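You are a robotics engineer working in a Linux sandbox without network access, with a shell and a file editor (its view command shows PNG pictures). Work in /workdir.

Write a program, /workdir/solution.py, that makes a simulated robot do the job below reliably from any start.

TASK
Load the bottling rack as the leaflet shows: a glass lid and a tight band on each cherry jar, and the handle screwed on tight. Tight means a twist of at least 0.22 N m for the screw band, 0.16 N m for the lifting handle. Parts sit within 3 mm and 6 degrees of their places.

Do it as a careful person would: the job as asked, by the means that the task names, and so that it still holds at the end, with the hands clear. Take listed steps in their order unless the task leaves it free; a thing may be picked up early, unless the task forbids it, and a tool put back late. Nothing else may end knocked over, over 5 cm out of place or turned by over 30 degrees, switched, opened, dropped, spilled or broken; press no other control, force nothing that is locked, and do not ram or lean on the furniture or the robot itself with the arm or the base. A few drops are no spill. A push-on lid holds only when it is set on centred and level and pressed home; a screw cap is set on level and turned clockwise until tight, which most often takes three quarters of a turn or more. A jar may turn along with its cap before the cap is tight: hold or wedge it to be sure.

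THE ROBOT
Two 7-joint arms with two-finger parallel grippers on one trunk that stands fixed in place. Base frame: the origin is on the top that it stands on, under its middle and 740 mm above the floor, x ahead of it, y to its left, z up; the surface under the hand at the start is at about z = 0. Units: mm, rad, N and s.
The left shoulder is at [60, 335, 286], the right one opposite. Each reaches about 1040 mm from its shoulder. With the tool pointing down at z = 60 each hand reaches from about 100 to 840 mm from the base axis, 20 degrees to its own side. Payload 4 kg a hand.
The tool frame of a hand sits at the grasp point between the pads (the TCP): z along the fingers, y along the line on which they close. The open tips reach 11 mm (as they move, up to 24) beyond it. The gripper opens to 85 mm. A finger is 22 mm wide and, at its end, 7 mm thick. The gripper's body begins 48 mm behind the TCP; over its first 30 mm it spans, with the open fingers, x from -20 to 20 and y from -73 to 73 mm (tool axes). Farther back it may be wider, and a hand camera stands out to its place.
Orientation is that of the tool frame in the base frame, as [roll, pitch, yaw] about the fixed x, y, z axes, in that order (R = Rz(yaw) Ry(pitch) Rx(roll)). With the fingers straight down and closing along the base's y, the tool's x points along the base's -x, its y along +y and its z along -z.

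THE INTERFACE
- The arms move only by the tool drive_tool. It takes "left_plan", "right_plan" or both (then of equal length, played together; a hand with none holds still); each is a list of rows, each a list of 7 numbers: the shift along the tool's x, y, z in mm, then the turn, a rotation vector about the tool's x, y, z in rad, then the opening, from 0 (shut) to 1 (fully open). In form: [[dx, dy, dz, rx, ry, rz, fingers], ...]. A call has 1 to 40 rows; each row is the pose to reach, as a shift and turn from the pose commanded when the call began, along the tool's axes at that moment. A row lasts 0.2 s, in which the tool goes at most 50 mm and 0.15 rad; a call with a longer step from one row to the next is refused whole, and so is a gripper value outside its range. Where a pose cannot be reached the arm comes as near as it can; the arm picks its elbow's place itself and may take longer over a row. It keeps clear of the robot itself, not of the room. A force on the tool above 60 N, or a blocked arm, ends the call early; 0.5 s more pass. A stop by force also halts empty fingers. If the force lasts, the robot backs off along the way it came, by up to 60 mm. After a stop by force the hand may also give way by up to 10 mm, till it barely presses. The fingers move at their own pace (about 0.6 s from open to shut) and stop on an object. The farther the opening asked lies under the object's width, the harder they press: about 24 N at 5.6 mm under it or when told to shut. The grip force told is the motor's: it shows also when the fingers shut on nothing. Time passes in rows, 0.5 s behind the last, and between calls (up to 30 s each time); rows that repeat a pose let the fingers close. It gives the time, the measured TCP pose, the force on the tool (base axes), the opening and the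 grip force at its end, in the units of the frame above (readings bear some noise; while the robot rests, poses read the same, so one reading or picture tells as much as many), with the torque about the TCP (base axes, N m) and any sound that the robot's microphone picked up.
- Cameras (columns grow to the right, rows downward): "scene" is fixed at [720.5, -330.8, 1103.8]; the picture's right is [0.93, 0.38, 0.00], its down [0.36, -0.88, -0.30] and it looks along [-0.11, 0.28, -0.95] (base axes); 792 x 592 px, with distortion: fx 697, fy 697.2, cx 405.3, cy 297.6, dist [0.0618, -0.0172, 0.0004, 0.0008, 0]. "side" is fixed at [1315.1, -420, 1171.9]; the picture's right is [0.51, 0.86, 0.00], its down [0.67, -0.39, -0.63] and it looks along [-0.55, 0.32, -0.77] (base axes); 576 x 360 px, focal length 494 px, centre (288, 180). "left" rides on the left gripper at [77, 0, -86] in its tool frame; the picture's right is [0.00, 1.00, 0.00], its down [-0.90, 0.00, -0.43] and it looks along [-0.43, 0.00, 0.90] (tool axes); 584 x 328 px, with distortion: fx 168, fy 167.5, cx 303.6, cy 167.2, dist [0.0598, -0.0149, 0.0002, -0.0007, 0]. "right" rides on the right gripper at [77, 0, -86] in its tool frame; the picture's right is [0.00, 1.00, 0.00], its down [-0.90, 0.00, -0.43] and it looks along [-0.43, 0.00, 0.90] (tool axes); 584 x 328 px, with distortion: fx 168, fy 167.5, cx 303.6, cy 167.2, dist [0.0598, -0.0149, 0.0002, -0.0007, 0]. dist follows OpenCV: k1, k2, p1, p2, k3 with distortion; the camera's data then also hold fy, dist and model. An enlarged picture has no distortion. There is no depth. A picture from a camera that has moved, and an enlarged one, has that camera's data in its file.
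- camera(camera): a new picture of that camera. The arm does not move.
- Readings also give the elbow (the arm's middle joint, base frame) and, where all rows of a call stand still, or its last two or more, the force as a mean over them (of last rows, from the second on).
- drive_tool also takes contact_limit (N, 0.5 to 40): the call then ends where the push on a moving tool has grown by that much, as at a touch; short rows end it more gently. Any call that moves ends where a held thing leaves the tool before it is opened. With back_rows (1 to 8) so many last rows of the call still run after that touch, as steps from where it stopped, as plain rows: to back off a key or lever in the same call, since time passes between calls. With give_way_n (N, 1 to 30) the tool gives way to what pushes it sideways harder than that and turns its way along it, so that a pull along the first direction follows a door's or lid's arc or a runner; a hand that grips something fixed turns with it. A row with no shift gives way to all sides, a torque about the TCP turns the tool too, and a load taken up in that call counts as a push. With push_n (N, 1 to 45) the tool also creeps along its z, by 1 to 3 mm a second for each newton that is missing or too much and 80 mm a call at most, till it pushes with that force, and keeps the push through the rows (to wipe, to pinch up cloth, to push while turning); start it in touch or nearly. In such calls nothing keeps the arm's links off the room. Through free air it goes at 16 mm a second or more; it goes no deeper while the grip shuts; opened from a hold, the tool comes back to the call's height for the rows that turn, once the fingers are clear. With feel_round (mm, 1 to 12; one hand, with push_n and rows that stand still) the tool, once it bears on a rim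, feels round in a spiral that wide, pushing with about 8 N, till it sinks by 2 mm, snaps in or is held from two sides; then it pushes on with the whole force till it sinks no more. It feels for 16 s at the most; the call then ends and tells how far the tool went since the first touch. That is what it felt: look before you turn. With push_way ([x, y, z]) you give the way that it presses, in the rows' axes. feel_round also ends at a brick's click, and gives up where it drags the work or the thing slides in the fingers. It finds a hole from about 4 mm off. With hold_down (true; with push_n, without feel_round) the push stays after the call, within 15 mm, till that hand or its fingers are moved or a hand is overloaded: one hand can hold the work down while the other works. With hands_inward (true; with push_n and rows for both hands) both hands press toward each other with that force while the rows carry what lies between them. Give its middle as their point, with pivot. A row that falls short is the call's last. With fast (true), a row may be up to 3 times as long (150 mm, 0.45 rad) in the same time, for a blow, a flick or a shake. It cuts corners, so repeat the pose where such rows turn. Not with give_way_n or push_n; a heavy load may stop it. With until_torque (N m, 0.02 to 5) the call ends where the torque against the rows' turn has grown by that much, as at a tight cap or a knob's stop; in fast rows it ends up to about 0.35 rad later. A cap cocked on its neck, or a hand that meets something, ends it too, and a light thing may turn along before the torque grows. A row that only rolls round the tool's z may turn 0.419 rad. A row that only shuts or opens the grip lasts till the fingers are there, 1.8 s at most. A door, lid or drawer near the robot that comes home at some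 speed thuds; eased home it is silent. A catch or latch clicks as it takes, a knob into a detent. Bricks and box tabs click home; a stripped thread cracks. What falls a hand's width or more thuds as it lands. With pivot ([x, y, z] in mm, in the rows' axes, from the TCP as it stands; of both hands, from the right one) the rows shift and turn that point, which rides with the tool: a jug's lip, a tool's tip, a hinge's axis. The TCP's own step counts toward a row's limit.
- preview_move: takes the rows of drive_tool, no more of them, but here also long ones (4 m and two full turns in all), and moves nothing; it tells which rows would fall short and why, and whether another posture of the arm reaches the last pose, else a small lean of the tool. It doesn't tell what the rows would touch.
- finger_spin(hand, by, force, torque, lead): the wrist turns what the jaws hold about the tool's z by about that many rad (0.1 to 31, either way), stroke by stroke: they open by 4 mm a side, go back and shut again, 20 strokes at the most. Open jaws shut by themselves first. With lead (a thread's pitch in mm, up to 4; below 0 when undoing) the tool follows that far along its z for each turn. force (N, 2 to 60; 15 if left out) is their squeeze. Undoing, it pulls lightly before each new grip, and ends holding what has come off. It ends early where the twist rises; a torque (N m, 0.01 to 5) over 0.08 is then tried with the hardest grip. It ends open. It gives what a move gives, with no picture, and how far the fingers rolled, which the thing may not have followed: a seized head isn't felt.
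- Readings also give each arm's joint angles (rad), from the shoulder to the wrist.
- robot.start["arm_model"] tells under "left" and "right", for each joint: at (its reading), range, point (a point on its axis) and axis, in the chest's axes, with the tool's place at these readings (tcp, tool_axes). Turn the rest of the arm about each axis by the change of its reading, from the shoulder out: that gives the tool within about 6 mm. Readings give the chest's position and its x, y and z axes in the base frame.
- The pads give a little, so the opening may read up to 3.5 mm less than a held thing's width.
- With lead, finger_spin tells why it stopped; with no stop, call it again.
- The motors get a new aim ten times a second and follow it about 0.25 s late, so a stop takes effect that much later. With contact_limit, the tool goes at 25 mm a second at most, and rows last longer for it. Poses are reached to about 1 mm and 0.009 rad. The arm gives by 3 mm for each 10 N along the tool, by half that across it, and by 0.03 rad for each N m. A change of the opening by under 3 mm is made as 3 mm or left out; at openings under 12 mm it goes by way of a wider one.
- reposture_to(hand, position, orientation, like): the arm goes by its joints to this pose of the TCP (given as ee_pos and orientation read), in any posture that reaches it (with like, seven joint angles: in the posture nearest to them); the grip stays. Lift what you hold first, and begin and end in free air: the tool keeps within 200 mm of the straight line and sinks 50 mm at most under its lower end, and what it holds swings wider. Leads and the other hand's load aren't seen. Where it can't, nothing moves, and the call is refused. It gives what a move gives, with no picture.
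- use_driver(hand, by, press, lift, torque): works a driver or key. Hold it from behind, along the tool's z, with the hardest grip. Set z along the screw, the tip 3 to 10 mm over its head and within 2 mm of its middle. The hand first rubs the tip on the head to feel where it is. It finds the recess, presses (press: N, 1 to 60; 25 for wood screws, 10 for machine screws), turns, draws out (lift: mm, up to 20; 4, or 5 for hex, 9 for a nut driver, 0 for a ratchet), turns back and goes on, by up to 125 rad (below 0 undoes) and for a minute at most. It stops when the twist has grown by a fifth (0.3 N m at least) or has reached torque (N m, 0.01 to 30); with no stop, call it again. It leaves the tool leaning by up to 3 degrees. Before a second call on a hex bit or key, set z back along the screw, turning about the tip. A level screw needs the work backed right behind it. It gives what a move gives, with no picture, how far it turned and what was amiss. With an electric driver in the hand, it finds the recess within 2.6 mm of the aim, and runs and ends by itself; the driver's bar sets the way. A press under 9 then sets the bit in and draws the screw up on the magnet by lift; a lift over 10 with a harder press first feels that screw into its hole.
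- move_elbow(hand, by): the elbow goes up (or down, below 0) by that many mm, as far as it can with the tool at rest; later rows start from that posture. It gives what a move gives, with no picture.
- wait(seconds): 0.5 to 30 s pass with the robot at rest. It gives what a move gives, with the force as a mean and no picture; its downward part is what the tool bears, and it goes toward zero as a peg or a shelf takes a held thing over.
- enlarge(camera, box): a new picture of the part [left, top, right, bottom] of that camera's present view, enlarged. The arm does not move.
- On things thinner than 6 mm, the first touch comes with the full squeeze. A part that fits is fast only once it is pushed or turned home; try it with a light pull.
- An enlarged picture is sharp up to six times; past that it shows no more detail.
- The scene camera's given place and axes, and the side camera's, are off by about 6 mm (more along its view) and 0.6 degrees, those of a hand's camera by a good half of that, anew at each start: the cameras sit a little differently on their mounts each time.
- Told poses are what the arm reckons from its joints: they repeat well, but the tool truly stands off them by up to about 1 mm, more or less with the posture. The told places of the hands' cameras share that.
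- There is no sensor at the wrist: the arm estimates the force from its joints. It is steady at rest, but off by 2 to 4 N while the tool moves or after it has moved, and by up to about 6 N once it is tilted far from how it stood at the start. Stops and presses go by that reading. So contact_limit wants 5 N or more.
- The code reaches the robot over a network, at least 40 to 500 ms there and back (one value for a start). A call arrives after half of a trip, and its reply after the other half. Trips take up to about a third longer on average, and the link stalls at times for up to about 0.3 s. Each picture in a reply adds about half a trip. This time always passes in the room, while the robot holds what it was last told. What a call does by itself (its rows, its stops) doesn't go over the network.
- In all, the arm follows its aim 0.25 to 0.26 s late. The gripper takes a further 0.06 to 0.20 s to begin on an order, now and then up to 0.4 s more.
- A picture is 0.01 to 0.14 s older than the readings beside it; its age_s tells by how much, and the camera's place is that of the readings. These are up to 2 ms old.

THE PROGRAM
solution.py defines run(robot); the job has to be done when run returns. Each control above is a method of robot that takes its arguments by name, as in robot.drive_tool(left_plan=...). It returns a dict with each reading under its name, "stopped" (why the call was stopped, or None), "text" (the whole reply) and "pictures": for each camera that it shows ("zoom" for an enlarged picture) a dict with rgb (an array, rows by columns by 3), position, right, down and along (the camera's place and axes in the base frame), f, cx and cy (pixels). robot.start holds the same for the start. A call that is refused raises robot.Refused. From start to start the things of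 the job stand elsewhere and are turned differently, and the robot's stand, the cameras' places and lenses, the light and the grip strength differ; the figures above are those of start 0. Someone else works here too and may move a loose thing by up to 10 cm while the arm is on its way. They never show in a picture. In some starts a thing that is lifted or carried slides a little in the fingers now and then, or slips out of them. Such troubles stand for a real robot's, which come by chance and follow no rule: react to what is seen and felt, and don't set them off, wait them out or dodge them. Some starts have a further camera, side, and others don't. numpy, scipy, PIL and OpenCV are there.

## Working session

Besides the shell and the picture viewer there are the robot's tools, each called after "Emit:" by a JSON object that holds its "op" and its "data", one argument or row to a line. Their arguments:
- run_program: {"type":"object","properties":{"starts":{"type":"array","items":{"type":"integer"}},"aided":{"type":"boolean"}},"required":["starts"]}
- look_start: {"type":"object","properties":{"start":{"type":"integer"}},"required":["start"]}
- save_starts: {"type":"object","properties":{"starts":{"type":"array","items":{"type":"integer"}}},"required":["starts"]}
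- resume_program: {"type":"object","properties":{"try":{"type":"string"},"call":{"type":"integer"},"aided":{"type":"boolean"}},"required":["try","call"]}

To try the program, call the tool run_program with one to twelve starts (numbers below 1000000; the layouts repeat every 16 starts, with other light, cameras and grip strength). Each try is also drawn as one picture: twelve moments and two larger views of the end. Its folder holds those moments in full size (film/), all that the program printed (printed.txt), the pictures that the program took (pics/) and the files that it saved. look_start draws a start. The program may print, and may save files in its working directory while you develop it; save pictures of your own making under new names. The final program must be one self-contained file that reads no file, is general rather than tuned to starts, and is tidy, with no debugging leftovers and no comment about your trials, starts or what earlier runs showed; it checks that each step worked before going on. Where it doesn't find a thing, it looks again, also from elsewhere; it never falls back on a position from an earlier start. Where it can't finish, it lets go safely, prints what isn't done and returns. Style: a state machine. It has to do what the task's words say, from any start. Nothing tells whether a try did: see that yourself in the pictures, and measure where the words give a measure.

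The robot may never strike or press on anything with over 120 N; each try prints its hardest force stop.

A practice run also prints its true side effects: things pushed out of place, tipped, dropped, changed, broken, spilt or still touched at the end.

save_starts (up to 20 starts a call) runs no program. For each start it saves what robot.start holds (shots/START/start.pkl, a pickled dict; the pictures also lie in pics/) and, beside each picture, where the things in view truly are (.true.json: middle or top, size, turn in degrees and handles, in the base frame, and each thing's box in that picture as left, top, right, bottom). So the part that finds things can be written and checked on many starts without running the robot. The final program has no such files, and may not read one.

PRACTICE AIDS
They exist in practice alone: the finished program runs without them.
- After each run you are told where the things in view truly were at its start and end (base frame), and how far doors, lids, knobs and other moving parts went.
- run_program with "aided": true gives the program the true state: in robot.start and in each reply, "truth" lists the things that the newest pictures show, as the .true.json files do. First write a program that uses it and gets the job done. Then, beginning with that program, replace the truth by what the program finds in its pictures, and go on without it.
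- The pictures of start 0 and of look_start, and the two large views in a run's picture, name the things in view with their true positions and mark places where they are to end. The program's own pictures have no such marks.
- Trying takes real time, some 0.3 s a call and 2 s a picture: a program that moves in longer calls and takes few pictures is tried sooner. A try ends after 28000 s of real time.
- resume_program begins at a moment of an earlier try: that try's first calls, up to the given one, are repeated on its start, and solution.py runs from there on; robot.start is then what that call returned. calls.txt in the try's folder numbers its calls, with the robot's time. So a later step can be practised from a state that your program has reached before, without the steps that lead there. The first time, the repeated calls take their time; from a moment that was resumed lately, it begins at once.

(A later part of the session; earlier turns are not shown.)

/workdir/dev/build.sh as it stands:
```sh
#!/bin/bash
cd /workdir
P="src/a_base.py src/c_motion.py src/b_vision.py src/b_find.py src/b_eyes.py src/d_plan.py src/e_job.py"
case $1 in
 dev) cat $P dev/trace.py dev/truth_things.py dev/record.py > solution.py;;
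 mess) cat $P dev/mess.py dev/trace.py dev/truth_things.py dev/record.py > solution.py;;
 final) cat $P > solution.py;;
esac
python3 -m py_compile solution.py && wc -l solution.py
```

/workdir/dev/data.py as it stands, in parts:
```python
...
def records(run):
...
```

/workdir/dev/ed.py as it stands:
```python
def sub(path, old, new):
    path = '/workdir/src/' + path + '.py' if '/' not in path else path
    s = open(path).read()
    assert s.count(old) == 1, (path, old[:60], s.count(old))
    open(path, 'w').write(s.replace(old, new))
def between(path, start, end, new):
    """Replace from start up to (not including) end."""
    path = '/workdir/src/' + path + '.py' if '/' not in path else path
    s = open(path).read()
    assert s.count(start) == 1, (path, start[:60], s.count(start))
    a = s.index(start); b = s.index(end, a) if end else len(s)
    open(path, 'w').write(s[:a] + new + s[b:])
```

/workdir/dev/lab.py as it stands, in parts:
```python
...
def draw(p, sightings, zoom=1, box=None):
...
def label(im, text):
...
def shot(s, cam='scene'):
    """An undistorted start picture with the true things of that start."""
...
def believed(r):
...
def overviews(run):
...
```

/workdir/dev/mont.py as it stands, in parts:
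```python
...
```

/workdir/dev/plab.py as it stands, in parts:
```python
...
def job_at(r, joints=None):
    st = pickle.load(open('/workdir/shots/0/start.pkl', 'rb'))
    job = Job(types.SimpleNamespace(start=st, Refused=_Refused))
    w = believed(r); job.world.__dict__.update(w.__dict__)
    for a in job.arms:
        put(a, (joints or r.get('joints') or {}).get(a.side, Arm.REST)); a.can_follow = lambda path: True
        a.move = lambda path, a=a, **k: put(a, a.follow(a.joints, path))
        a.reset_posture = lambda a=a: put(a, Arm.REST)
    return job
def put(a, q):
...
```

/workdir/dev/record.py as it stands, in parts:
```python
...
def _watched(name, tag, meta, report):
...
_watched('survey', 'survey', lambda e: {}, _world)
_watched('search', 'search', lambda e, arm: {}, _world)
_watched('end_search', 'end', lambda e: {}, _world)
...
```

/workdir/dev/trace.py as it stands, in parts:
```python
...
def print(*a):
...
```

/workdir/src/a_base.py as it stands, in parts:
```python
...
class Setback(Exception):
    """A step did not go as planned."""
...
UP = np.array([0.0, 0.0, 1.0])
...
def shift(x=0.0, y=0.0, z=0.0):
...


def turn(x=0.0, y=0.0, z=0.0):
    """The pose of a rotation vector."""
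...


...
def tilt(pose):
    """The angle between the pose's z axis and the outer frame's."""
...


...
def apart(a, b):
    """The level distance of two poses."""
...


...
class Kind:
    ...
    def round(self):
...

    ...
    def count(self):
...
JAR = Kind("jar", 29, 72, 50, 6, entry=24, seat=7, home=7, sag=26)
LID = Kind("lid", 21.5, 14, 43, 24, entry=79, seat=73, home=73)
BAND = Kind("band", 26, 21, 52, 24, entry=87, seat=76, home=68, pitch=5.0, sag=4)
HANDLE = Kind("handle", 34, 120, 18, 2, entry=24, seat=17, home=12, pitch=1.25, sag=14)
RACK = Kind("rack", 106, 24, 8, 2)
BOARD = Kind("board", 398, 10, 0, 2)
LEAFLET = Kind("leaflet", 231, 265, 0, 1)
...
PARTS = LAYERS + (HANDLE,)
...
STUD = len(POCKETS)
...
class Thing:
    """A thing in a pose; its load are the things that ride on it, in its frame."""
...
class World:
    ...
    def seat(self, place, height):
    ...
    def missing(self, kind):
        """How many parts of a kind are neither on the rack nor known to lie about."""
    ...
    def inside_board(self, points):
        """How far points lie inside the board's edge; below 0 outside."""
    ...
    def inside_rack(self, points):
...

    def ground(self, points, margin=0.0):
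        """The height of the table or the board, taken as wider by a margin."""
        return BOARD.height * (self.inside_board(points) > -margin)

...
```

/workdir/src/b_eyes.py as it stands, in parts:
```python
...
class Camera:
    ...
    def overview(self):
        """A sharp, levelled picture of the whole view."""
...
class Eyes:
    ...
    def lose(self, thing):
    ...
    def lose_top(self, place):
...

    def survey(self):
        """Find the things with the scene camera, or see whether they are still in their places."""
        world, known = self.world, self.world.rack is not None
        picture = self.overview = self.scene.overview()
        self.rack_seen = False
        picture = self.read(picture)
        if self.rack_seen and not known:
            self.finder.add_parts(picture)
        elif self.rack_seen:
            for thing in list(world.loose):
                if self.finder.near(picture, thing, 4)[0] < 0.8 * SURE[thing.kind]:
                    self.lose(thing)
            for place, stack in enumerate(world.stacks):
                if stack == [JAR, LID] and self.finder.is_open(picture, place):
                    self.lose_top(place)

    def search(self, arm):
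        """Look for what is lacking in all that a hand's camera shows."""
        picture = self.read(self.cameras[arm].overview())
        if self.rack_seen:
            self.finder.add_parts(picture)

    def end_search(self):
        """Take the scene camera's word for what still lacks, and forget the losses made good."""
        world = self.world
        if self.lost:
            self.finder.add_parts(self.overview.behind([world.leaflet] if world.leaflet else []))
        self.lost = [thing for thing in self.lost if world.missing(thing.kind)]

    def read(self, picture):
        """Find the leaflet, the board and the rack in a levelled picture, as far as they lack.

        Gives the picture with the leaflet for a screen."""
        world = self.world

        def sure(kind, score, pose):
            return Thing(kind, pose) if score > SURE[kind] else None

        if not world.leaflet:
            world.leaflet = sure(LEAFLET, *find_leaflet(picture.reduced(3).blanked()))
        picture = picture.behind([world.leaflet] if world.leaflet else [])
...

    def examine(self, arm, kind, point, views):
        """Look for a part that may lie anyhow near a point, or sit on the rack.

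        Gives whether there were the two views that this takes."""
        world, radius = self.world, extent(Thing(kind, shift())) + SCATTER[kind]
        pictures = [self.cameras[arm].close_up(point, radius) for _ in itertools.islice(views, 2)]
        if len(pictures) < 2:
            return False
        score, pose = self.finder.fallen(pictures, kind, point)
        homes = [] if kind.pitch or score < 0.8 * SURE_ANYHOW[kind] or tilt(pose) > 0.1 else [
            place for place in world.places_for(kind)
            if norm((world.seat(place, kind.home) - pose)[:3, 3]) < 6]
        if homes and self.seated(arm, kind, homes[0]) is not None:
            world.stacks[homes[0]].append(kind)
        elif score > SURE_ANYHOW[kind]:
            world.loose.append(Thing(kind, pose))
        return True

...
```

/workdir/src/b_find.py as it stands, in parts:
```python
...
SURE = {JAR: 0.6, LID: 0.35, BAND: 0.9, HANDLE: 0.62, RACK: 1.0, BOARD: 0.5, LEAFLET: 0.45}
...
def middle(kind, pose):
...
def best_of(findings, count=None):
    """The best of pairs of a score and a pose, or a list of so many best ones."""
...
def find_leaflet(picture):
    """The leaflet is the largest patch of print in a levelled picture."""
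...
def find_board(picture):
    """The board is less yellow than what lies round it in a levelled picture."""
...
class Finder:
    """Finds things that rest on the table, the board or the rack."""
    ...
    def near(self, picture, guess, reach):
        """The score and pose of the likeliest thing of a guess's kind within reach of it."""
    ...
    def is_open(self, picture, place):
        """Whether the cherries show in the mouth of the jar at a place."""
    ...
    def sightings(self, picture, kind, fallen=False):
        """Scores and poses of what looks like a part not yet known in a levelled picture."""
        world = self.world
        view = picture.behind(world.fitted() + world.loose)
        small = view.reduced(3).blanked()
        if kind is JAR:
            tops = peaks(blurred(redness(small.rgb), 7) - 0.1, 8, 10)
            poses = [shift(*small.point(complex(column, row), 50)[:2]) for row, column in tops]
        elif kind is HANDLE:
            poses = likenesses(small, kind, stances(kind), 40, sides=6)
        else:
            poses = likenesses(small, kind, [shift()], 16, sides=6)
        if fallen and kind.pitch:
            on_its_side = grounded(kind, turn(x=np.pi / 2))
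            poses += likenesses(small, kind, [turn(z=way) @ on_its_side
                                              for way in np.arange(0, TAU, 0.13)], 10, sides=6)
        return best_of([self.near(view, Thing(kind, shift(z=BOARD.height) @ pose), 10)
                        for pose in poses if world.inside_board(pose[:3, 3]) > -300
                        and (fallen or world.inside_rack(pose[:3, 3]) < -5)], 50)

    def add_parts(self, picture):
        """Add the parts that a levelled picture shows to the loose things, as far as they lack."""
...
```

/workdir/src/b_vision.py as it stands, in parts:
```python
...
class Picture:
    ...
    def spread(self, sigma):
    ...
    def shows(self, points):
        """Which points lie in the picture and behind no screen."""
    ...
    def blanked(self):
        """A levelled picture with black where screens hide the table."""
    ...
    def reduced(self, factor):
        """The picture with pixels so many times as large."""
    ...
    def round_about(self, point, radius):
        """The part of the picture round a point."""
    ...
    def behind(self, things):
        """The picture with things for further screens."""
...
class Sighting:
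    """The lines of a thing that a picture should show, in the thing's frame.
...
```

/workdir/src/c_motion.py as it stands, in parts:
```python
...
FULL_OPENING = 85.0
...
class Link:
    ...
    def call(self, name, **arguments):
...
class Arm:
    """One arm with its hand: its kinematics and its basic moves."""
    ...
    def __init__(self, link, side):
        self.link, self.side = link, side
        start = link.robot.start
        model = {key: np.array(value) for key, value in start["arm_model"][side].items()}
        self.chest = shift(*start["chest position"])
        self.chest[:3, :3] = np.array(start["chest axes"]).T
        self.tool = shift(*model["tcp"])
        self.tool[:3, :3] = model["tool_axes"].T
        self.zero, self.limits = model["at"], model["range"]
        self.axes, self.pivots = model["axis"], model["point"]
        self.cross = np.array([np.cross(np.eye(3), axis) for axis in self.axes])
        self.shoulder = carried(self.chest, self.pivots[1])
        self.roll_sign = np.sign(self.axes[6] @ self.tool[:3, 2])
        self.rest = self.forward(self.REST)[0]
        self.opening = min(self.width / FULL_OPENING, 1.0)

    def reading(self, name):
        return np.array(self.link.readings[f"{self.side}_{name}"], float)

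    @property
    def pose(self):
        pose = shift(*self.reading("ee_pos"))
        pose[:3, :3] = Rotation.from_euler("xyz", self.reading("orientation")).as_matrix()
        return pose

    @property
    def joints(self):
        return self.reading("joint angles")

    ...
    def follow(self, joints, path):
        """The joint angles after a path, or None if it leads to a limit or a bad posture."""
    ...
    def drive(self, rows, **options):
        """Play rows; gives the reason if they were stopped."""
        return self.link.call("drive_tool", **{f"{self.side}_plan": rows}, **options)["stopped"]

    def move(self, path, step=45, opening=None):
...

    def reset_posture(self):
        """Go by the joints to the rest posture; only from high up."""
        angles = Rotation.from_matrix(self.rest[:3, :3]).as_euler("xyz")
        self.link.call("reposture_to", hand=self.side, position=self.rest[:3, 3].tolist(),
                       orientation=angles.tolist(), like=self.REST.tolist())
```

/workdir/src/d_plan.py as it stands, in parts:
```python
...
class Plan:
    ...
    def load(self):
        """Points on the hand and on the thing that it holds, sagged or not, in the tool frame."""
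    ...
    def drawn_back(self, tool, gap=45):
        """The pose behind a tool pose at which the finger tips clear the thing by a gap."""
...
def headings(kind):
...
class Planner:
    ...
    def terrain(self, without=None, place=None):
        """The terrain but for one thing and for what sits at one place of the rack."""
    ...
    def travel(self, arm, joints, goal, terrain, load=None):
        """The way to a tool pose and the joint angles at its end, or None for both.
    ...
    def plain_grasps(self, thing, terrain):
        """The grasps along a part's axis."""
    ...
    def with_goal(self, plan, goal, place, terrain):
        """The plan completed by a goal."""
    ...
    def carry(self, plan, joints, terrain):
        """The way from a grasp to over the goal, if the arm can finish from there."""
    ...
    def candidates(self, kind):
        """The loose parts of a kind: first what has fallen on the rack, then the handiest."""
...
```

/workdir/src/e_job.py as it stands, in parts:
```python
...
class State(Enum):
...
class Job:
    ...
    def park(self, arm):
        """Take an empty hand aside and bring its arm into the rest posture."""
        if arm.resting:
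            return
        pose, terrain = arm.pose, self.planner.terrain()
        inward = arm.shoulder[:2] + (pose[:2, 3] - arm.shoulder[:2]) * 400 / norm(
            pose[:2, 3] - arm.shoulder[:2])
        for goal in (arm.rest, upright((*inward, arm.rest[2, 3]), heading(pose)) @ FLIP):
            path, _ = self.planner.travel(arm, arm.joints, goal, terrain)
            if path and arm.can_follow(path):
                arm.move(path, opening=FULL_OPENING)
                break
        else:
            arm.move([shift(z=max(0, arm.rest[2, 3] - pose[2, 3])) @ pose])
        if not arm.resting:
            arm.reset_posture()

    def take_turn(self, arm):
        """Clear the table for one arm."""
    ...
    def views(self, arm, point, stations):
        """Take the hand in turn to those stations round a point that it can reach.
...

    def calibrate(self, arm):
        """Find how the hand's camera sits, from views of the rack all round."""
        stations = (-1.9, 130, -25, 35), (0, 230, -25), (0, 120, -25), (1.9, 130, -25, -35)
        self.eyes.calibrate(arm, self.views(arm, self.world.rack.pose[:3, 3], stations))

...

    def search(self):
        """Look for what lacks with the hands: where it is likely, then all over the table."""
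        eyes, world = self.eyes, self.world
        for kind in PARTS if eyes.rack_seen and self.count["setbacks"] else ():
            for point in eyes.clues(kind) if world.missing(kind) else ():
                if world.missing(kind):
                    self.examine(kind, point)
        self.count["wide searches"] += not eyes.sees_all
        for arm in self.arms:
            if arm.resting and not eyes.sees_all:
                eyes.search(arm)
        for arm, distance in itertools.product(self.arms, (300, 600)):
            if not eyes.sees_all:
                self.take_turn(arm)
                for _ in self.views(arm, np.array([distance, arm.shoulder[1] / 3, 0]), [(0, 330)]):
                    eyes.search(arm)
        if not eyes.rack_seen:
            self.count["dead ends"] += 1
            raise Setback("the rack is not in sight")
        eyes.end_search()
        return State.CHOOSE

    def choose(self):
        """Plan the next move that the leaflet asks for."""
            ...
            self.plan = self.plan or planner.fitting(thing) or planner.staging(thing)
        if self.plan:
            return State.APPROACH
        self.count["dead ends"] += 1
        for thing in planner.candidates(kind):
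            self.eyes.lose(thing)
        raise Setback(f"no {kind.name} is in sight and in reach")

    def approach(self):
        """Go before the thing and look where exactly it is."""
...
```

```bash
cd /workdir; ls runs/021_start54/pics | head -5; ls runs/021_start54/pics | wc -l; cat dev/lab.py
```

```text
000_left.json
000_left.png
000_right.json
000_right.png
000_scene.json
278
"""Loads the program's parts and the recorded data, for experiments."""
import sys, time, pickle; sys.path.insert(0, '/workdir/dev')
import os
for _f in ('src/a_base.py', 'src/c_motion.py', 'src/b_vision.py', 'src/b_find.py', 'src/b_eyes.py'):
    if os.path.exists('/workdir/' + _f): exec(compile(open('/workdir/' + _f).read(), _f, 'exec'))
_t = open('/workdir/dev/truth_eyes.py').read(); exec(_t[:_t.index('class Eyes')])
from data import *
from mont import mont
np.set_printoptions(suppress=True, linewidth=200, precision=2)
def start_truth(run):
    s = int(run.split('start')[1]) % 16
    import json
    t = json.load(open(f'/workdir/shots/{s}/pics/000_scene.true.json'))
    return true_things(t if isinstance(t, list) else t['things'])
def draw(p, sightings, zoom=1, box=None):
    im = cv2.resize(p.rgb[:, :, ::-1].clip(0, 255).astype(np.uint8), None, fx=zoom, fy=zoom, interpolation=cv2.INTER_CUBIC)
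    allp = []
    for s in sightings:
        if not len(s.lines): continue
        px, w = p.lines(carried(s.thing.pose, s.lines)); c = s.misfit(1.0)[1]; allp.append(px)
        for u, k in zip(px, c):
            cv2.circle(im, (int(((u.real + .5) * zoom - .5) * 16), int(((u.imag + .5) * zoom - .5) * 16)), 14, (0, 255, 0) if k > .4 else (255, 0, 255), -1, cv2.LINE_AA, 4)
    if box and allp:
        a = np.concatenate(allp) * zoom; c = complex(a.real.min() + a.real.max(), a.imag.min() + a.imag.max()) / 2; h = max(np.ptp(a.real), np.ptp(a.imag)) * .65
        M = np.array([[box / 2 / h, 0, box / 2 - c.real * box / 2 / h], [0, box / 2 / h, box / 2 - c.imag * box / 2 / h]])
        im = cv2.warpAffine(im, M, (box, box))
    return im
def label(im, text):
    cv2.putText(im, text, (3, 13), 0, .45, (0, 0, 0), 3); cv2.putText(im, text, (3, 13), 0, .45, (255, 255, 255), 1); return im
def twist(P): return np.r_[P[:3, 3], np.degrees(rotation_vector(P))]
KINDS = {k.name: k for k in (JAR, LID, BAND, HANDLE, RACK)}
def screens(tool, width): return [planes(carried(tool, corners(*b)), 1.0) for b in hand_boxes(width)[:6]]
def true_near(r, kind, pose):
    return min((t for t in true_things(r['truth']) if t.kind is kind), key=lambda t: norm(t.pose[:3, 3] - pose[:3, 3]))
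def close_looks(kind, tags=('look', 'held', 'placed'), runs=RUNS, fallen=False):
    cal = pickle.load(open('/tmp/cal.pkl', 'rb'))
    for run in runs:
        start_truth(run)
        for i, r in enumerate(records(run)):
            if r['tag'] in tags and r.get('kind') == kind.name and (run.endswith('11') and i > 17) == fallen:
                g = r['guess'] if 'guess' in r else [t for t in true_things(r['truth']) if t.kind is RACK][0].pose @ shift(*PLACES[r['place']], kind.home)
                t = true_near(r, kind, g)
                if kind in (LID, BAND): t.pose = t.pose @ turn(z=heading(g) - heading(t.pose))
                yield r, Picture.of(pic(r), r['tool'], Mount(cal[run, r['cam']][0]), screens(r['tool'], r['width'])), t

def fitted_true(r):
    T = true_things(r['truth']); rack = [t for t in T if t.kind is RACK][0]
    return [Thing(KINDS[k], rack.pose @ shift(*PLACES[i], KINDS[k].home)) for i, st in enumerate(r['stacks']) for k in st]
def true_world(run):
    w = World()
    for t in start_truth(run):
        if t.kind in (BOARD, LEAFLET, RACK): setattr(w, t.kind.name, t)
    return w
def error(kind, true, pose):
    d = middle(kind, pose) - middle(kind, true); h = 0 if kind in (LID, BAND) else np.degrees(wrapped(heading(pose) - heading(true), TAU / kind.sides))
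    return np.r_[d, np.degrees(tilt(inv(true) @ pose)), h]
import json
def shot(s, cam='scene'):
    """An undistorted start picture with the true things of that start."""
    st = pickle.load(open(f'/workdir/shots/{s}/start.pkl', 'rb')); d = st['pictures'].get(cam)
    th = {}
    for c in st['pictures']:
        for t in json.load(open(f'/workdir/shots/{s}/pics/000_{c}.true.json'))['things']: th[(t['name'], tuple(t['centre']))] = t
    return st, (undist(d) if d else None), true_things(list(th.values()))
def undist(d):
    rgb = d['rgb']
    if 'dist' in d: rgb = cv2.undistort(rgb, np.array([[d['f'], 0, d['cx'] - .5], [0, d['f'], d['cy'] - .5], [0, 0, 1]]), np.array(d['dist']))
    return dict(d, rgb=rgb)

def told(data):
    axes = np.column_stack([data[axis] for axis in ("right", "down", "along")])
    return shift(*data["position"]) @ turn(*rotation_vector(axes))
def scene_pic(d): return Picture.of(d, shift(), Mount(told(d)), [])
def panorama(run, which=0):
    R = records(run); k = [i for i, r in enumerate(R) if r['tag'] == 'survey'][which]
    return Picture.levelled([scene_pic(undist(pic(r))) for r in R[k:k + 7]], 2 / 3), R[k]
def show(im, path='/tmp/m.png'): cv2.imwrite(path, im[..., ::-1].clip(0, 255).astype(np.uint8) if im.ndim == 3 else (im / im.max() * 255).clip(0, 255).astype(np.uint8))
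def arm_screens(st):
    import types
    L = Link(types.SimpleNamespace(start=st))
    return [planes(s) for h in ('left', 'right') for s in Arm(L, h).solids()]
def shown(r):
    """A picture recorded by the real eyes."""
    return Picture.of(pic(r), r['tool'], Mount(r['mount']), r['screens'])
def believed(r):
    w = World(stacks=[[KINDS[k] for k in s] for s in r['stacks']])
    for n, p in r['world']:
        if n in ('board', 'leaflet', 'rack'): setattr(w, n, Thing({'board': BOARD, 'leaflet': LEAFLET, 'rack': RACK}[n], p))
        elif n in KINDS: w.loose.append(Thing(KINDS[n], p))
    return w
def overviews(run):
    R = [r for r in records(run) if r['tag'] in ('survey', 'search')]
    for k in range(0, len(R) - 8, 9): yield Picture.levelled([shown(r) for r in R[k:k + 9]], 2 / 3), R[k]
def bare_eyes(w):
    e = Eyes.__new__(Eyes); e.world, e.finder, e.rack_seen = w, Finder(w), False; return e
```

View /workdir/runs/021_start54/film.png

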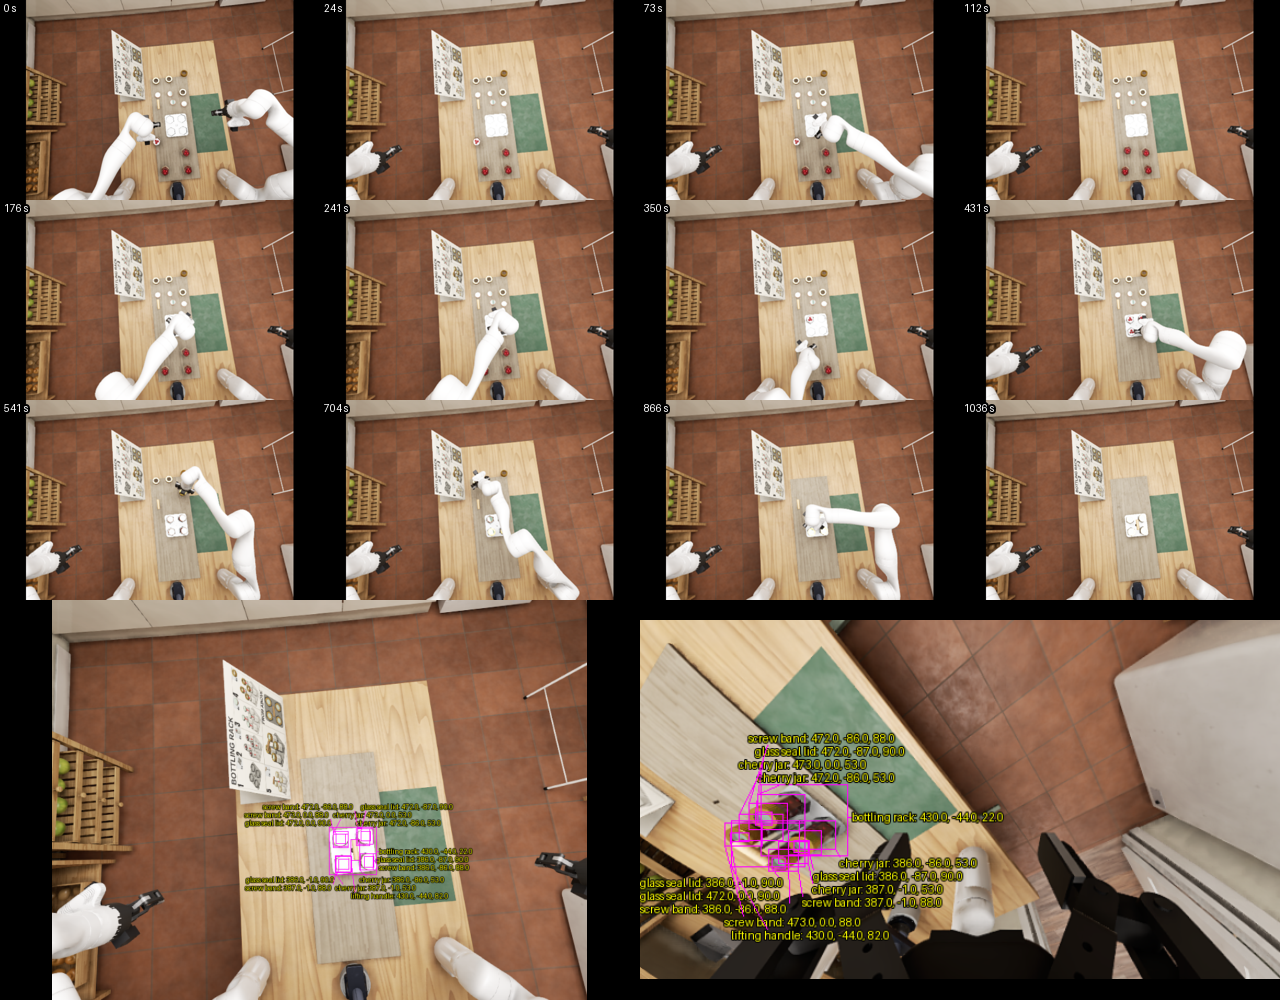

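```bash
cd /workdir; cat > dev/g1.py <<'E'
exec(open('/workdir/dev/lab.py').read())
run='021_start54'
R=records(run)
print([(n,p[:3,3].round()) for n,p in R[18]['world'] if n=='handle'])
ims=[]
for k,(p,r) in enumerate(overviews(run)):
    if k>2: break
    w=believed(R[18]); w.loose=[t for t in w.loose if t.kind is not HANDLE]
    F=Finder(w); p=p.behind([w.leaflet])
    S=F.sightings(p,HANDLE)[:4]
    print(r['cam'],[(round(s,2),q[:3,3].round().tolist(),round(np.degrees(tilt(q)))) for s,q in S])
    for s,q in S[:3]:
        pp=p.round_about(middle(HANDLE,q),110)
        ims.append(label(cv2.resize(draw(pp,[Sighting(pp,Thing(HANDLE,q))],1),(330,330)),'%s %.2f'%(r['cam'],s)))
cv2.imwrite('/tmp/m.png',np.vstack([np.hstack(ims[i:i+3]) for i in range(0,len(ims),3)]))
E
OMP_NUM_THREADS=1 python3 dev/g1.py
```

```text
[('handle', array([463., 371.,  -0.]))]
scene [(np.float64(0.54), [572.0, 61.0, 10.0], 0), (np.float64(0.39), [143.0, 110.0, 10.0], 0), (np.float64(0.38), [390.0, 93.0, 10.0], 0), (np.float64(0.37), [221.0, 92.0, 10.0], 0)]
right [(np.float64(1.08), [463.0, 371.0, -0.0], 0), (np.float64(0.54), [503.0, 371.0, -0.0], 0), (np.float64(0.38), [496.0, 312.0, -0.0], 0), (np.float64(0.35), [402.0, 306.0, -0.0], 0)]
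scene [(np.float64(0.89), [580.0, 74.0, 10.0], 0), (np.float64(0.43), [164.0, 124.0, -0.0], 0), (np.float64(0.37), [726.0, 107.0, 10.0], 0), (np.float64(0.37), [263.0, 105.0, 10.0], 0)]
```

View /tmp/m.png

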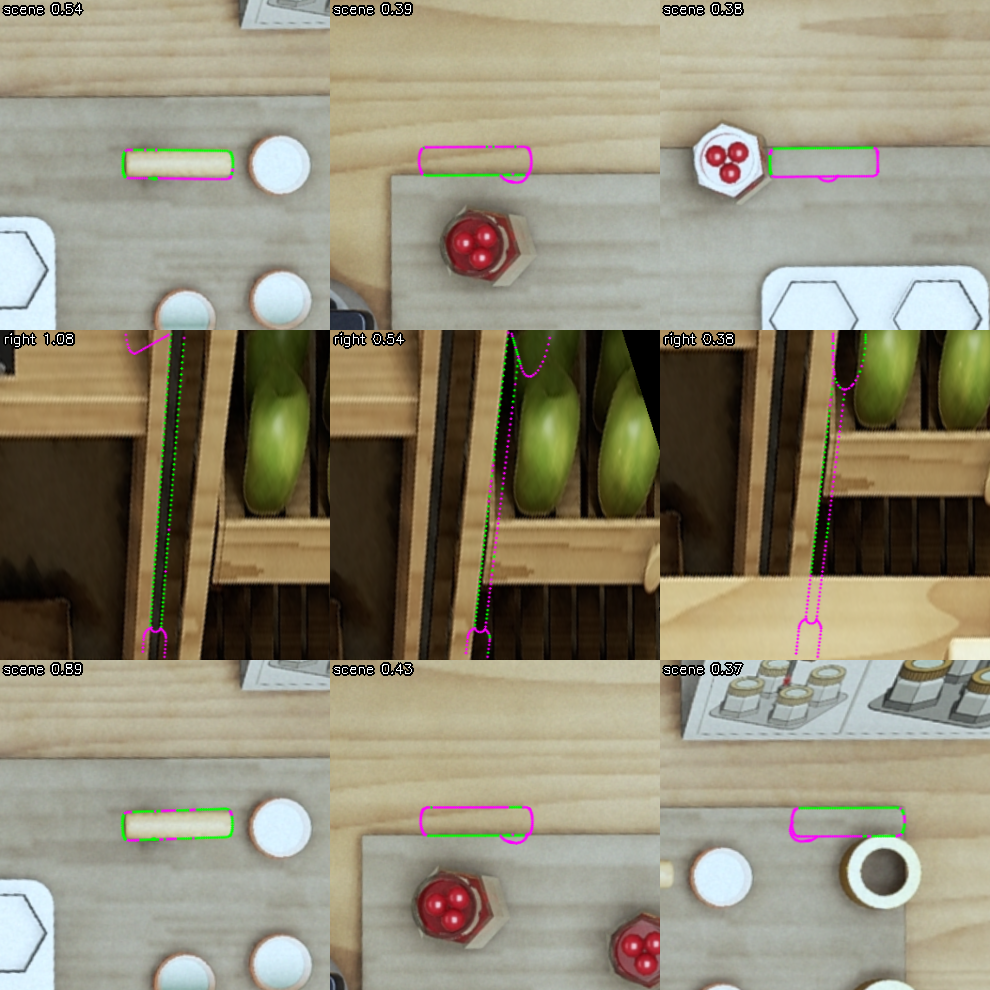

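```bash
cd /workdir; cat > dev/g2.py <<'E'
exec(open('/workdir/dev/plab.py').read())
r=records('021_start56')[68]
job=job_at(r); w=job.world; P=job.planner
print({a.side:(a.joints.round(2),a.resting) for a in job.arms}, [[k.name for k in s] for s in w.stacks])
t=P.candidates(LID)[0]; T=P.terrain(t); G=P.plain_grasps(t,T)
print(t.pose[:3,3],[(g.arm.side[0],round(g.cost,1)) for g in G])
a=job.arms[0]
for g in [g for g in G if g.arm is a][:3]:
    way,q=P.travel(a,a.joints,g.drawn_back(g.grasp),P.terrain()); print(q)
    if q is not None:
        q=a.follow(q,[g.grasp]); print(q)
        for ang in headings(LID)[::3]:
            p=P.with_goal(g,w.seat(2,LID.seat)@turn(z=ang),2,P.terrain(t,2)); print('  ',round(p.cost,1),P.carry(p,q,T) is not None)
E
OMP_NUM_THREADS=1 python3 dev/g2.py
```

```text
{'right': (array([-0.72,  0.04, -0.13,  1.66,  0.  ,  1.45, -0.  ]), np.True_), 'left': (array([ 0.5 ,  0.1 , -0.16,  2.3 ,  0.02,  0.74, -0.94]), np.False_)} [['jar', 'lid'], ['jar', 'lid'], ['jar'], ['jar', 'lid'], []]
[-85.34  13.57  -0.  ] []
```

```bash
cd /workdir; head -8 runs/021_start56/log.txt | cut -c1-170; cat > dev/g1.py <<'E'
exec(open('/workdir/dev/lab.py').read())
run='021_start56'
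R=records(run)
ims=[]
for k,(p,r) in enumerate(overviews(run)):
    if k>0: break
    w=believed(R[9]); w.loose=[t for t in w.loose if t.kind in (JAR,BAND)]
    F=Finder(w); p=p.behind([w.leaflet])
    S=F.sightings(p,LID)[:7]
    print(r['cam'],[(round(float(s),2),q[:3,3].round().tolist(),round(np.degrees(tilt(q)))) for s,q in S])
    for s,q in S[:6]:
        pp=p.round_about(middle(LID,q),50)
        ims.append(label(cv2.resize(draw(pp,[Sighting(pp,Thing(LID,q))],2),(220,220)),'%s %.2f'%(r['cam'],s)))
    big=cv2.resize(p.rgb[...,::-1].clip(0,255).astype(np.uint8),(660,707))
cv2.imwrite('/tmp/m.png',np.vstack([np.hstack(ims[i:i+3]) for i in range(0,len(ims),3)]+[big]))
E
OMP_NUM_THREADS=1 python3 dev/g1.py
```

```text
    ~ survey #0 stacks [0, 0, 0, 0, 0] loose j j j j b16 b b b l l l l h rack [311.4 215.2   8.7] 89 board [331.3 212.4]
[0 +19 cpu 24.8] survey 
[19 +0 cpu 0.1] choose right jar at [451. 183.  10.] tilt 1 -> 0 [269. 259.  16.] pitch 0 cost 1.8
    ~ calib #9 err [0.1 0.1 0. ] tilt 0/0 yaw 0.2 stacks [0, 0, 0, 0, 0] loose j j j j b15 b b b l l l l5 h rack [306.1 220.1  10. ] 90 board [326.1 220. ]
[19 +48 cpu 5.1] approach z 129.9 w 85.2 F [-0.  1. -1.] Tz -0.05 q [ 0.6  1.  -1.1  1.2  0.9  1.4  1.4]
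[67 +0 cpu 0.1] choose right jar at [447. 190.  10.] tilt 0 -> 0 [263. 263.  17.] pitch 0 cost 0.4
    ~ look #13 jar 1.26 moved 1.2 tilt 0 err [ 0.6  0.2 -0.6] tilt 0/0 yaw 0.7
[67 +8 cpu 1.1] approach z 148.1 w 62.4 F [-1.  0. -0.] Tz -0.10 q [ 0.6  1.1 -1.1  0.8  1.   1.5  2.1]
scene [(1.18, [422.0, -23.0, 10.0], 0), (1.15, [-81.0, 15.0, -0.0], 0), (1.13, [498.0, 272.0, -0.0], 0), (1.02, [188.0, 142.0, 10.0], 3), (0.76, [317.0, -55.0, 10.0], 0), (0.15, [-84.0, 121.0, -0.0], 0), (0.12, [547.0, -410.0, 0.0], 0)]
```

View /tmp/m.png

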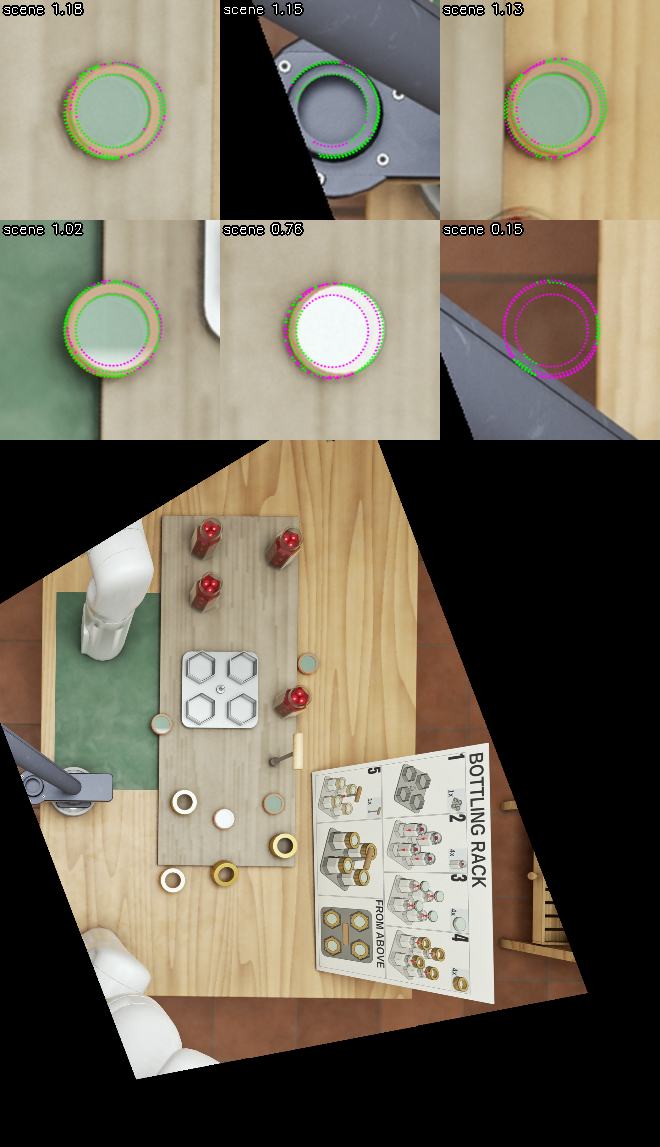

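```bash
cd /workdir; python3 - <<'E'
import pickle, numpy as np
np.set_printoptions(suppress=True, linewidth=200)
print(np.array([pickle.load(open(f'shots/{s}/start.pkl','rb'))['pictures']['scene']['position'] for s in range(32)]).round().T.astype(int))
E
grep -h -e '~ search' -e 'NO LEAF' runs/0{18,19,20,21}_*/log.txt | wc -l; for d in runs/0{18,19,20,21}_*; do head -1 $d/log.txt | sed 's/.*loose//' | cut -c1-60; done | sed 's/[0-9]* / /g' | awk '{s=""; for(i=1;i<=NF && $i!="rack";i++) s=s $i; print s}' | sort | uniq -c
```

```text
[[ 720  561  616  843  501  810  514  772   74  745  657  616  466  820  633  230  619  256  858  478  614  855  635  558  338  810  730  669  771  756  802  640]
 [-331 -326 -200 -123   27 -338 -355 -301   26   23 -307   96   29 -313 -314  -11 -348  -17 -331 -421 -372 -274 -487 -301  -46 -378    2 -334 -334 -153 -293 -292]
 [1104 1128 1160 1123 1124 1098 1148 1079 1135 1130 1139 1137 1155 1104 1142 1118 1119 1109 1086 1116 1097 1110 1100 1112 1137 1076 1137 1120 1112 1138 1118 1133]]
91
      2 jjjjbbbblllh
      2 jjjjbbbbllll
     24 jjjjbbbbllllh
```

```bash
cd /workdir; OMP_NUM_THREADS=1 python3 - <<'E'
exec(open('/workdir/dev/lab.py').read())
P=np.array([t.pose[:3,3] for s in range(16) for t in shot(s)[2] if t.kind in PARTS])
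print(P.min(0),P.max(0), np.sort(norm(P[:,:2],axis=1))[:4])
exec(open('dev/ed.py').read())
sub('b_find', '''        return best_of([self.near(view, Thing(kind, shift(z=BOARD.height) @ pose), 10)
                        for pose in poses if world.inside_board(pose[:3, 3]) > -300
                        and (fallen or world.inside_rack(pose[:3, 3]) < -5)], 50)
''', '''        return best_of([self.near(view, Thing(kind, shift(z=BOARD.height) @ pose), 10)
                        for pose in poses if world.is_in_range(pose[:3, 3])
                        and (fallen or world.inside_rack(pose[:3, 3]) < -5)], 50)
''')
sub('a_base', '''    def ground(self, points, margin=0.0):
''', '''    def is_in_range(self, point):
        """Whether a point lies near the board and ahead of the robot's trunk."""
        return self.inside_board(point) > -300 and point[0] > 50

    def ground(self, points, margin=0.0):
''')
# resting as a state
between('c_motion', '''    @property
    def resting(self):''', '''    @property
    def cramped''', '')
sub('c_motion', '''        self.opening = min(self.width / FULL_OPENING, 1.0)

    def reading''', '''        self.resting = False
        self.opening = min(self.width / FULL_OPENING, 1.0)

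    def reading''')
sub('c_motion', '''        """Play rows; gives the reason if they were stopped."""
''', '''        """Play rows; gives the reason if they were stopped."""
        self.resting = False
''')
between('c_motion', '''    def reset_posture(self):''', None, '''    def come_to_rest(self):
        """Go by the joints to the rest posture, unless the arm is near it; only from high up."""
        if np.abs(self.joints - self.REST).max() > 0.4 or apart(self.pose, self.rest) > 30:
            angles = Rotation.from_matrix(self.rest[:3, :3]).as_euler("xyz")
            self.link.call("reposture_to", hand=self.side, position=self.rest[:3, 3].tolist(),
                           orientation=angles.tolist(), like=self.REST.tolist())
        self.resting = True
''')
sub('e_job', '''        if not arm.resting:
            arm.reset_posture()
''', '''        arm.come_to_rest()
''')
sub('e_job', '''        if self.plan:
            return State.APPROACH
        self.count["dead ends"] += 1
''', '''        if self.plan:
            return State.APPROACH
        if not all(arm.resting for arm in self.arms):
            for arm in self.arms:
                self.park(arm)
            return State.CHOOSE
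        self.count["dead ends"] += 1
''')
# search
between('e_job', '''    def search(self):''', '''    def choose(self):''', '''    def search(self):
        """Look with the hands for what lacks; a part counts once it is seen from close by."""
        eyes, world = self.eyes, self.world
        scans, pictures = self.scans(), [eyes.overview]
        while not (eyes.rack_seen and world.leaflet) and (picture := next(scans, None)):
            pictures.append(picture)
        if not eyes.rack_seen:
            self.count["dead ends"] += 1
            raise Setback("the rack is not in sight")
        for picture in itertools.chain(pictures, scans):
            for kind in filter(world.missing, PARTS):
                for point in eyes.clues(picture, kind):
                    if world.missing(kind):
                        self.examine(kind, point)
            if not world.lacks_parts:
                break
        eyes.end_search()
        return State.CHOOSE

''')
sub('e_job', '''    def calibrate(self, arm):
        """Find how the hand's camera sits''', '''    def scans(self):
        """Wide pictures from the hands: first from where they rest, then from over the table."""
        self.count["wide searches"] += 1
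        for arm in self.arms:
            if arm.resting:
                yield self.eyes.scan(arm)
        for arm, distance in itertools.product(self.arms, (300, 600)):
            self.take_turn(arm)
            for _ in self.views(arm, np.array([distance, arm.shoulder[1] / 3, 0]), [(0, 330)]):
                yield self.eyes.scan(arm)

    def calibrate(self, arm):
        """Find how the hand's camera sits''')
between('b_eyes', '''    def survey(self):''', '''    def examine(self, arm''', '''    def survey(self):
        """Find the things with the scene camera, or see whether they are still in their places."""
        world, known = self.world, self.world.rack is not None
        self.overview, self.rack_seen = self.scene.overview(), False
        self.read(self.overview)
        if self.rack_seen and known:
            picture = self.screened(self.overview)
            for thing in list(world.loose):
                if self.finder.near(picture, thing, 4)[0] < 0.8 * SURE[thing.kind]:
                    self.lose(thing)
            for place, stack in enumerate(world.stacks):
                if stack == [JAR, LID] and self.finder.is_open(picture, place):
                    self.lose_top(place)

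    def scan(self, arm):
        """A levelled picture of all that a hand's camera shows."""
        picture = self.cameras[arm].overview()
        self.read(picture)
        return picture

    def screened(self, picture):
        return picture.behind([self.world.leaflet] if self.world.leaflet else [])

    def read(self, picture):
        """Find the leaflet, the board and the rack in a levelled picture, as far as they lack.

        Once the rack is known, the parts round it are taken from the scene camera's overview."""
        world, known = self.world, self.world.rack is not None

        def sure(kind, score, pose):
            return Thing(kind, pose) if score > SURE[kind] else None

        if not world.leaflet:
            world.leaflet = sure(LEAFLET, *find_leaflet(picture.reduced(3).blanked()))
        picture = self.screened(picture)
        if not world.board:
            world.board = sure(BOARD, *find_board(picture.reduced(3).blanked()))
        if world.board and not self.rack_seen:
            rack = sure(RACK, *self.finder.rack(picture))
            if rack:
                world.rack, self.rack_seen = rack, True
        if world.rack and not known:
            self.finder.add_parts(self.screened(self.overview))

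    def end_search(self):
        """Take the scene camera's word for what still lacks, and forget the losses made good."""
        if self.lost:
            self.finder.add_parts(self.screened(self.overview))
        self.lost = [thing for thing in self.lost if self.world.missing(thing.kind)]

    def clues(self, picture, kind):
        """Points near which a lacking part may lie, the likeliest first."""
        lost = [thing.pose for thing in self.lost[::-1] if thing.kind is kind]
        sightings = self.finder.sightings(self.screened(picture), kind, fallen=bool(lost))
        clues = [(score, middle(kind, pose)) for score, pose in sightings]
        if lost and picture is self.overview:
            clues += [(0 if kind is JAR else SURE[kind] + 0.1,
                       pose[:3, 3] + UP * min(kind.height / 2, 30))
                      for pose in lost + [self.world.seat(STUD, 15)]]
        else:
            clues = [clue for clue in clues if clue[0] > 0.75 * SURE[kind]]
        return [point for _, point in spread(clues, lambda clue: -clue[0], 7,
                                             lambda a, b: norm(a[1] - b[1]) < 22)]

''')
sub('dev/record.py', "_watched('search', 'search', lambda e, arm: {}, _world)", "_watched('scan', 'search', lambda e, arm: {}, _world)")
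sub('dev/plab.py', "a.reset_posture = lambda a=a: put(a, Arm.REST)", "a.resting = norm(a.pose[:3, 3] - a.rest[:3, 3]) < 30")
E
grep -n 'resting\|reset_posture' src/*.py | cut -c1-150; for d in runs/0{18,19,20,21}_*; do head -1 $d/log.txt | grep -v 'l l[0-9]* l[0-9]* l[0-9]* h' | grep -v 'l[0-9]* l[0-9]* l[0-9]* l[0-9]* h' >/dev/null && echo $d; done
```

```text
[ 107. -211.    0.] [855. 520.  10.] [126.49 128.41 134.89 152.5 ]
src/b_find.py:170:        """How much speaks against a thing resting in a pose: it sinks in, floats or would tip."""
src/c_motion.py:178:        self.resting = False
src/c_motion.py:207:        return not self.resting and (abs(joints[4]) > 1.3 or joints[5] < 0.35)
src/c_motion.py:279:        self.resting = False
src/c_motion.py:338:        self.resting = True
src/d_plan.py:120:        return all(other.resting for other in self.arms if other is not arm)
src/d_plan.py:182:                    plan.cost += 0.4 * abs(roll) + max(0, wound - 2) + 1.5 * arm.resting
src/d_plan.py:238:        world, busy = self.world, [arm for arm in self.arms if not arm.resting]
src/e_job.py:64:        if arm.resting:
src/e_job.py:100:            if arm.resting:
src/e_job.py:117:        for arm in sorted(self.arms, key=lambda arm: arm.strain(over) + arm.resting):
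src/e_job.py:275:        if not all(arm.resting for arm in self.arms):
runs/018_start24
runs/020_start35
runs/020_start46
runs/021_start54
```

```bash
cd /workdir; for d in runs/021_*; do echo $d $(stat -c %y $d/pics/000_scene.png $d/log.txt $d/film.png | cut -c12-19); done; dev/build.sh dev
```

```text
runs/021_start48 00:00:00 04:27:14 00:00:00
runs/021_start50 00:00:00 04:25:02 00:00:00
runs/021_start52 00:00:00 04:28:07 00:00:00
runs/021_start53 00:00:00 04:25:00 00:00:00
runs/021_start54 00:00:00 04:33:45 00:00:00
runs/021_start55 00:00:00 04:23:24 00:00:00
runs/021_start56 00:00:00 04:31:47 00:00:00
runs/021_start61 00:00:00 04:30:37 00:00:00
2619 solution.py
```

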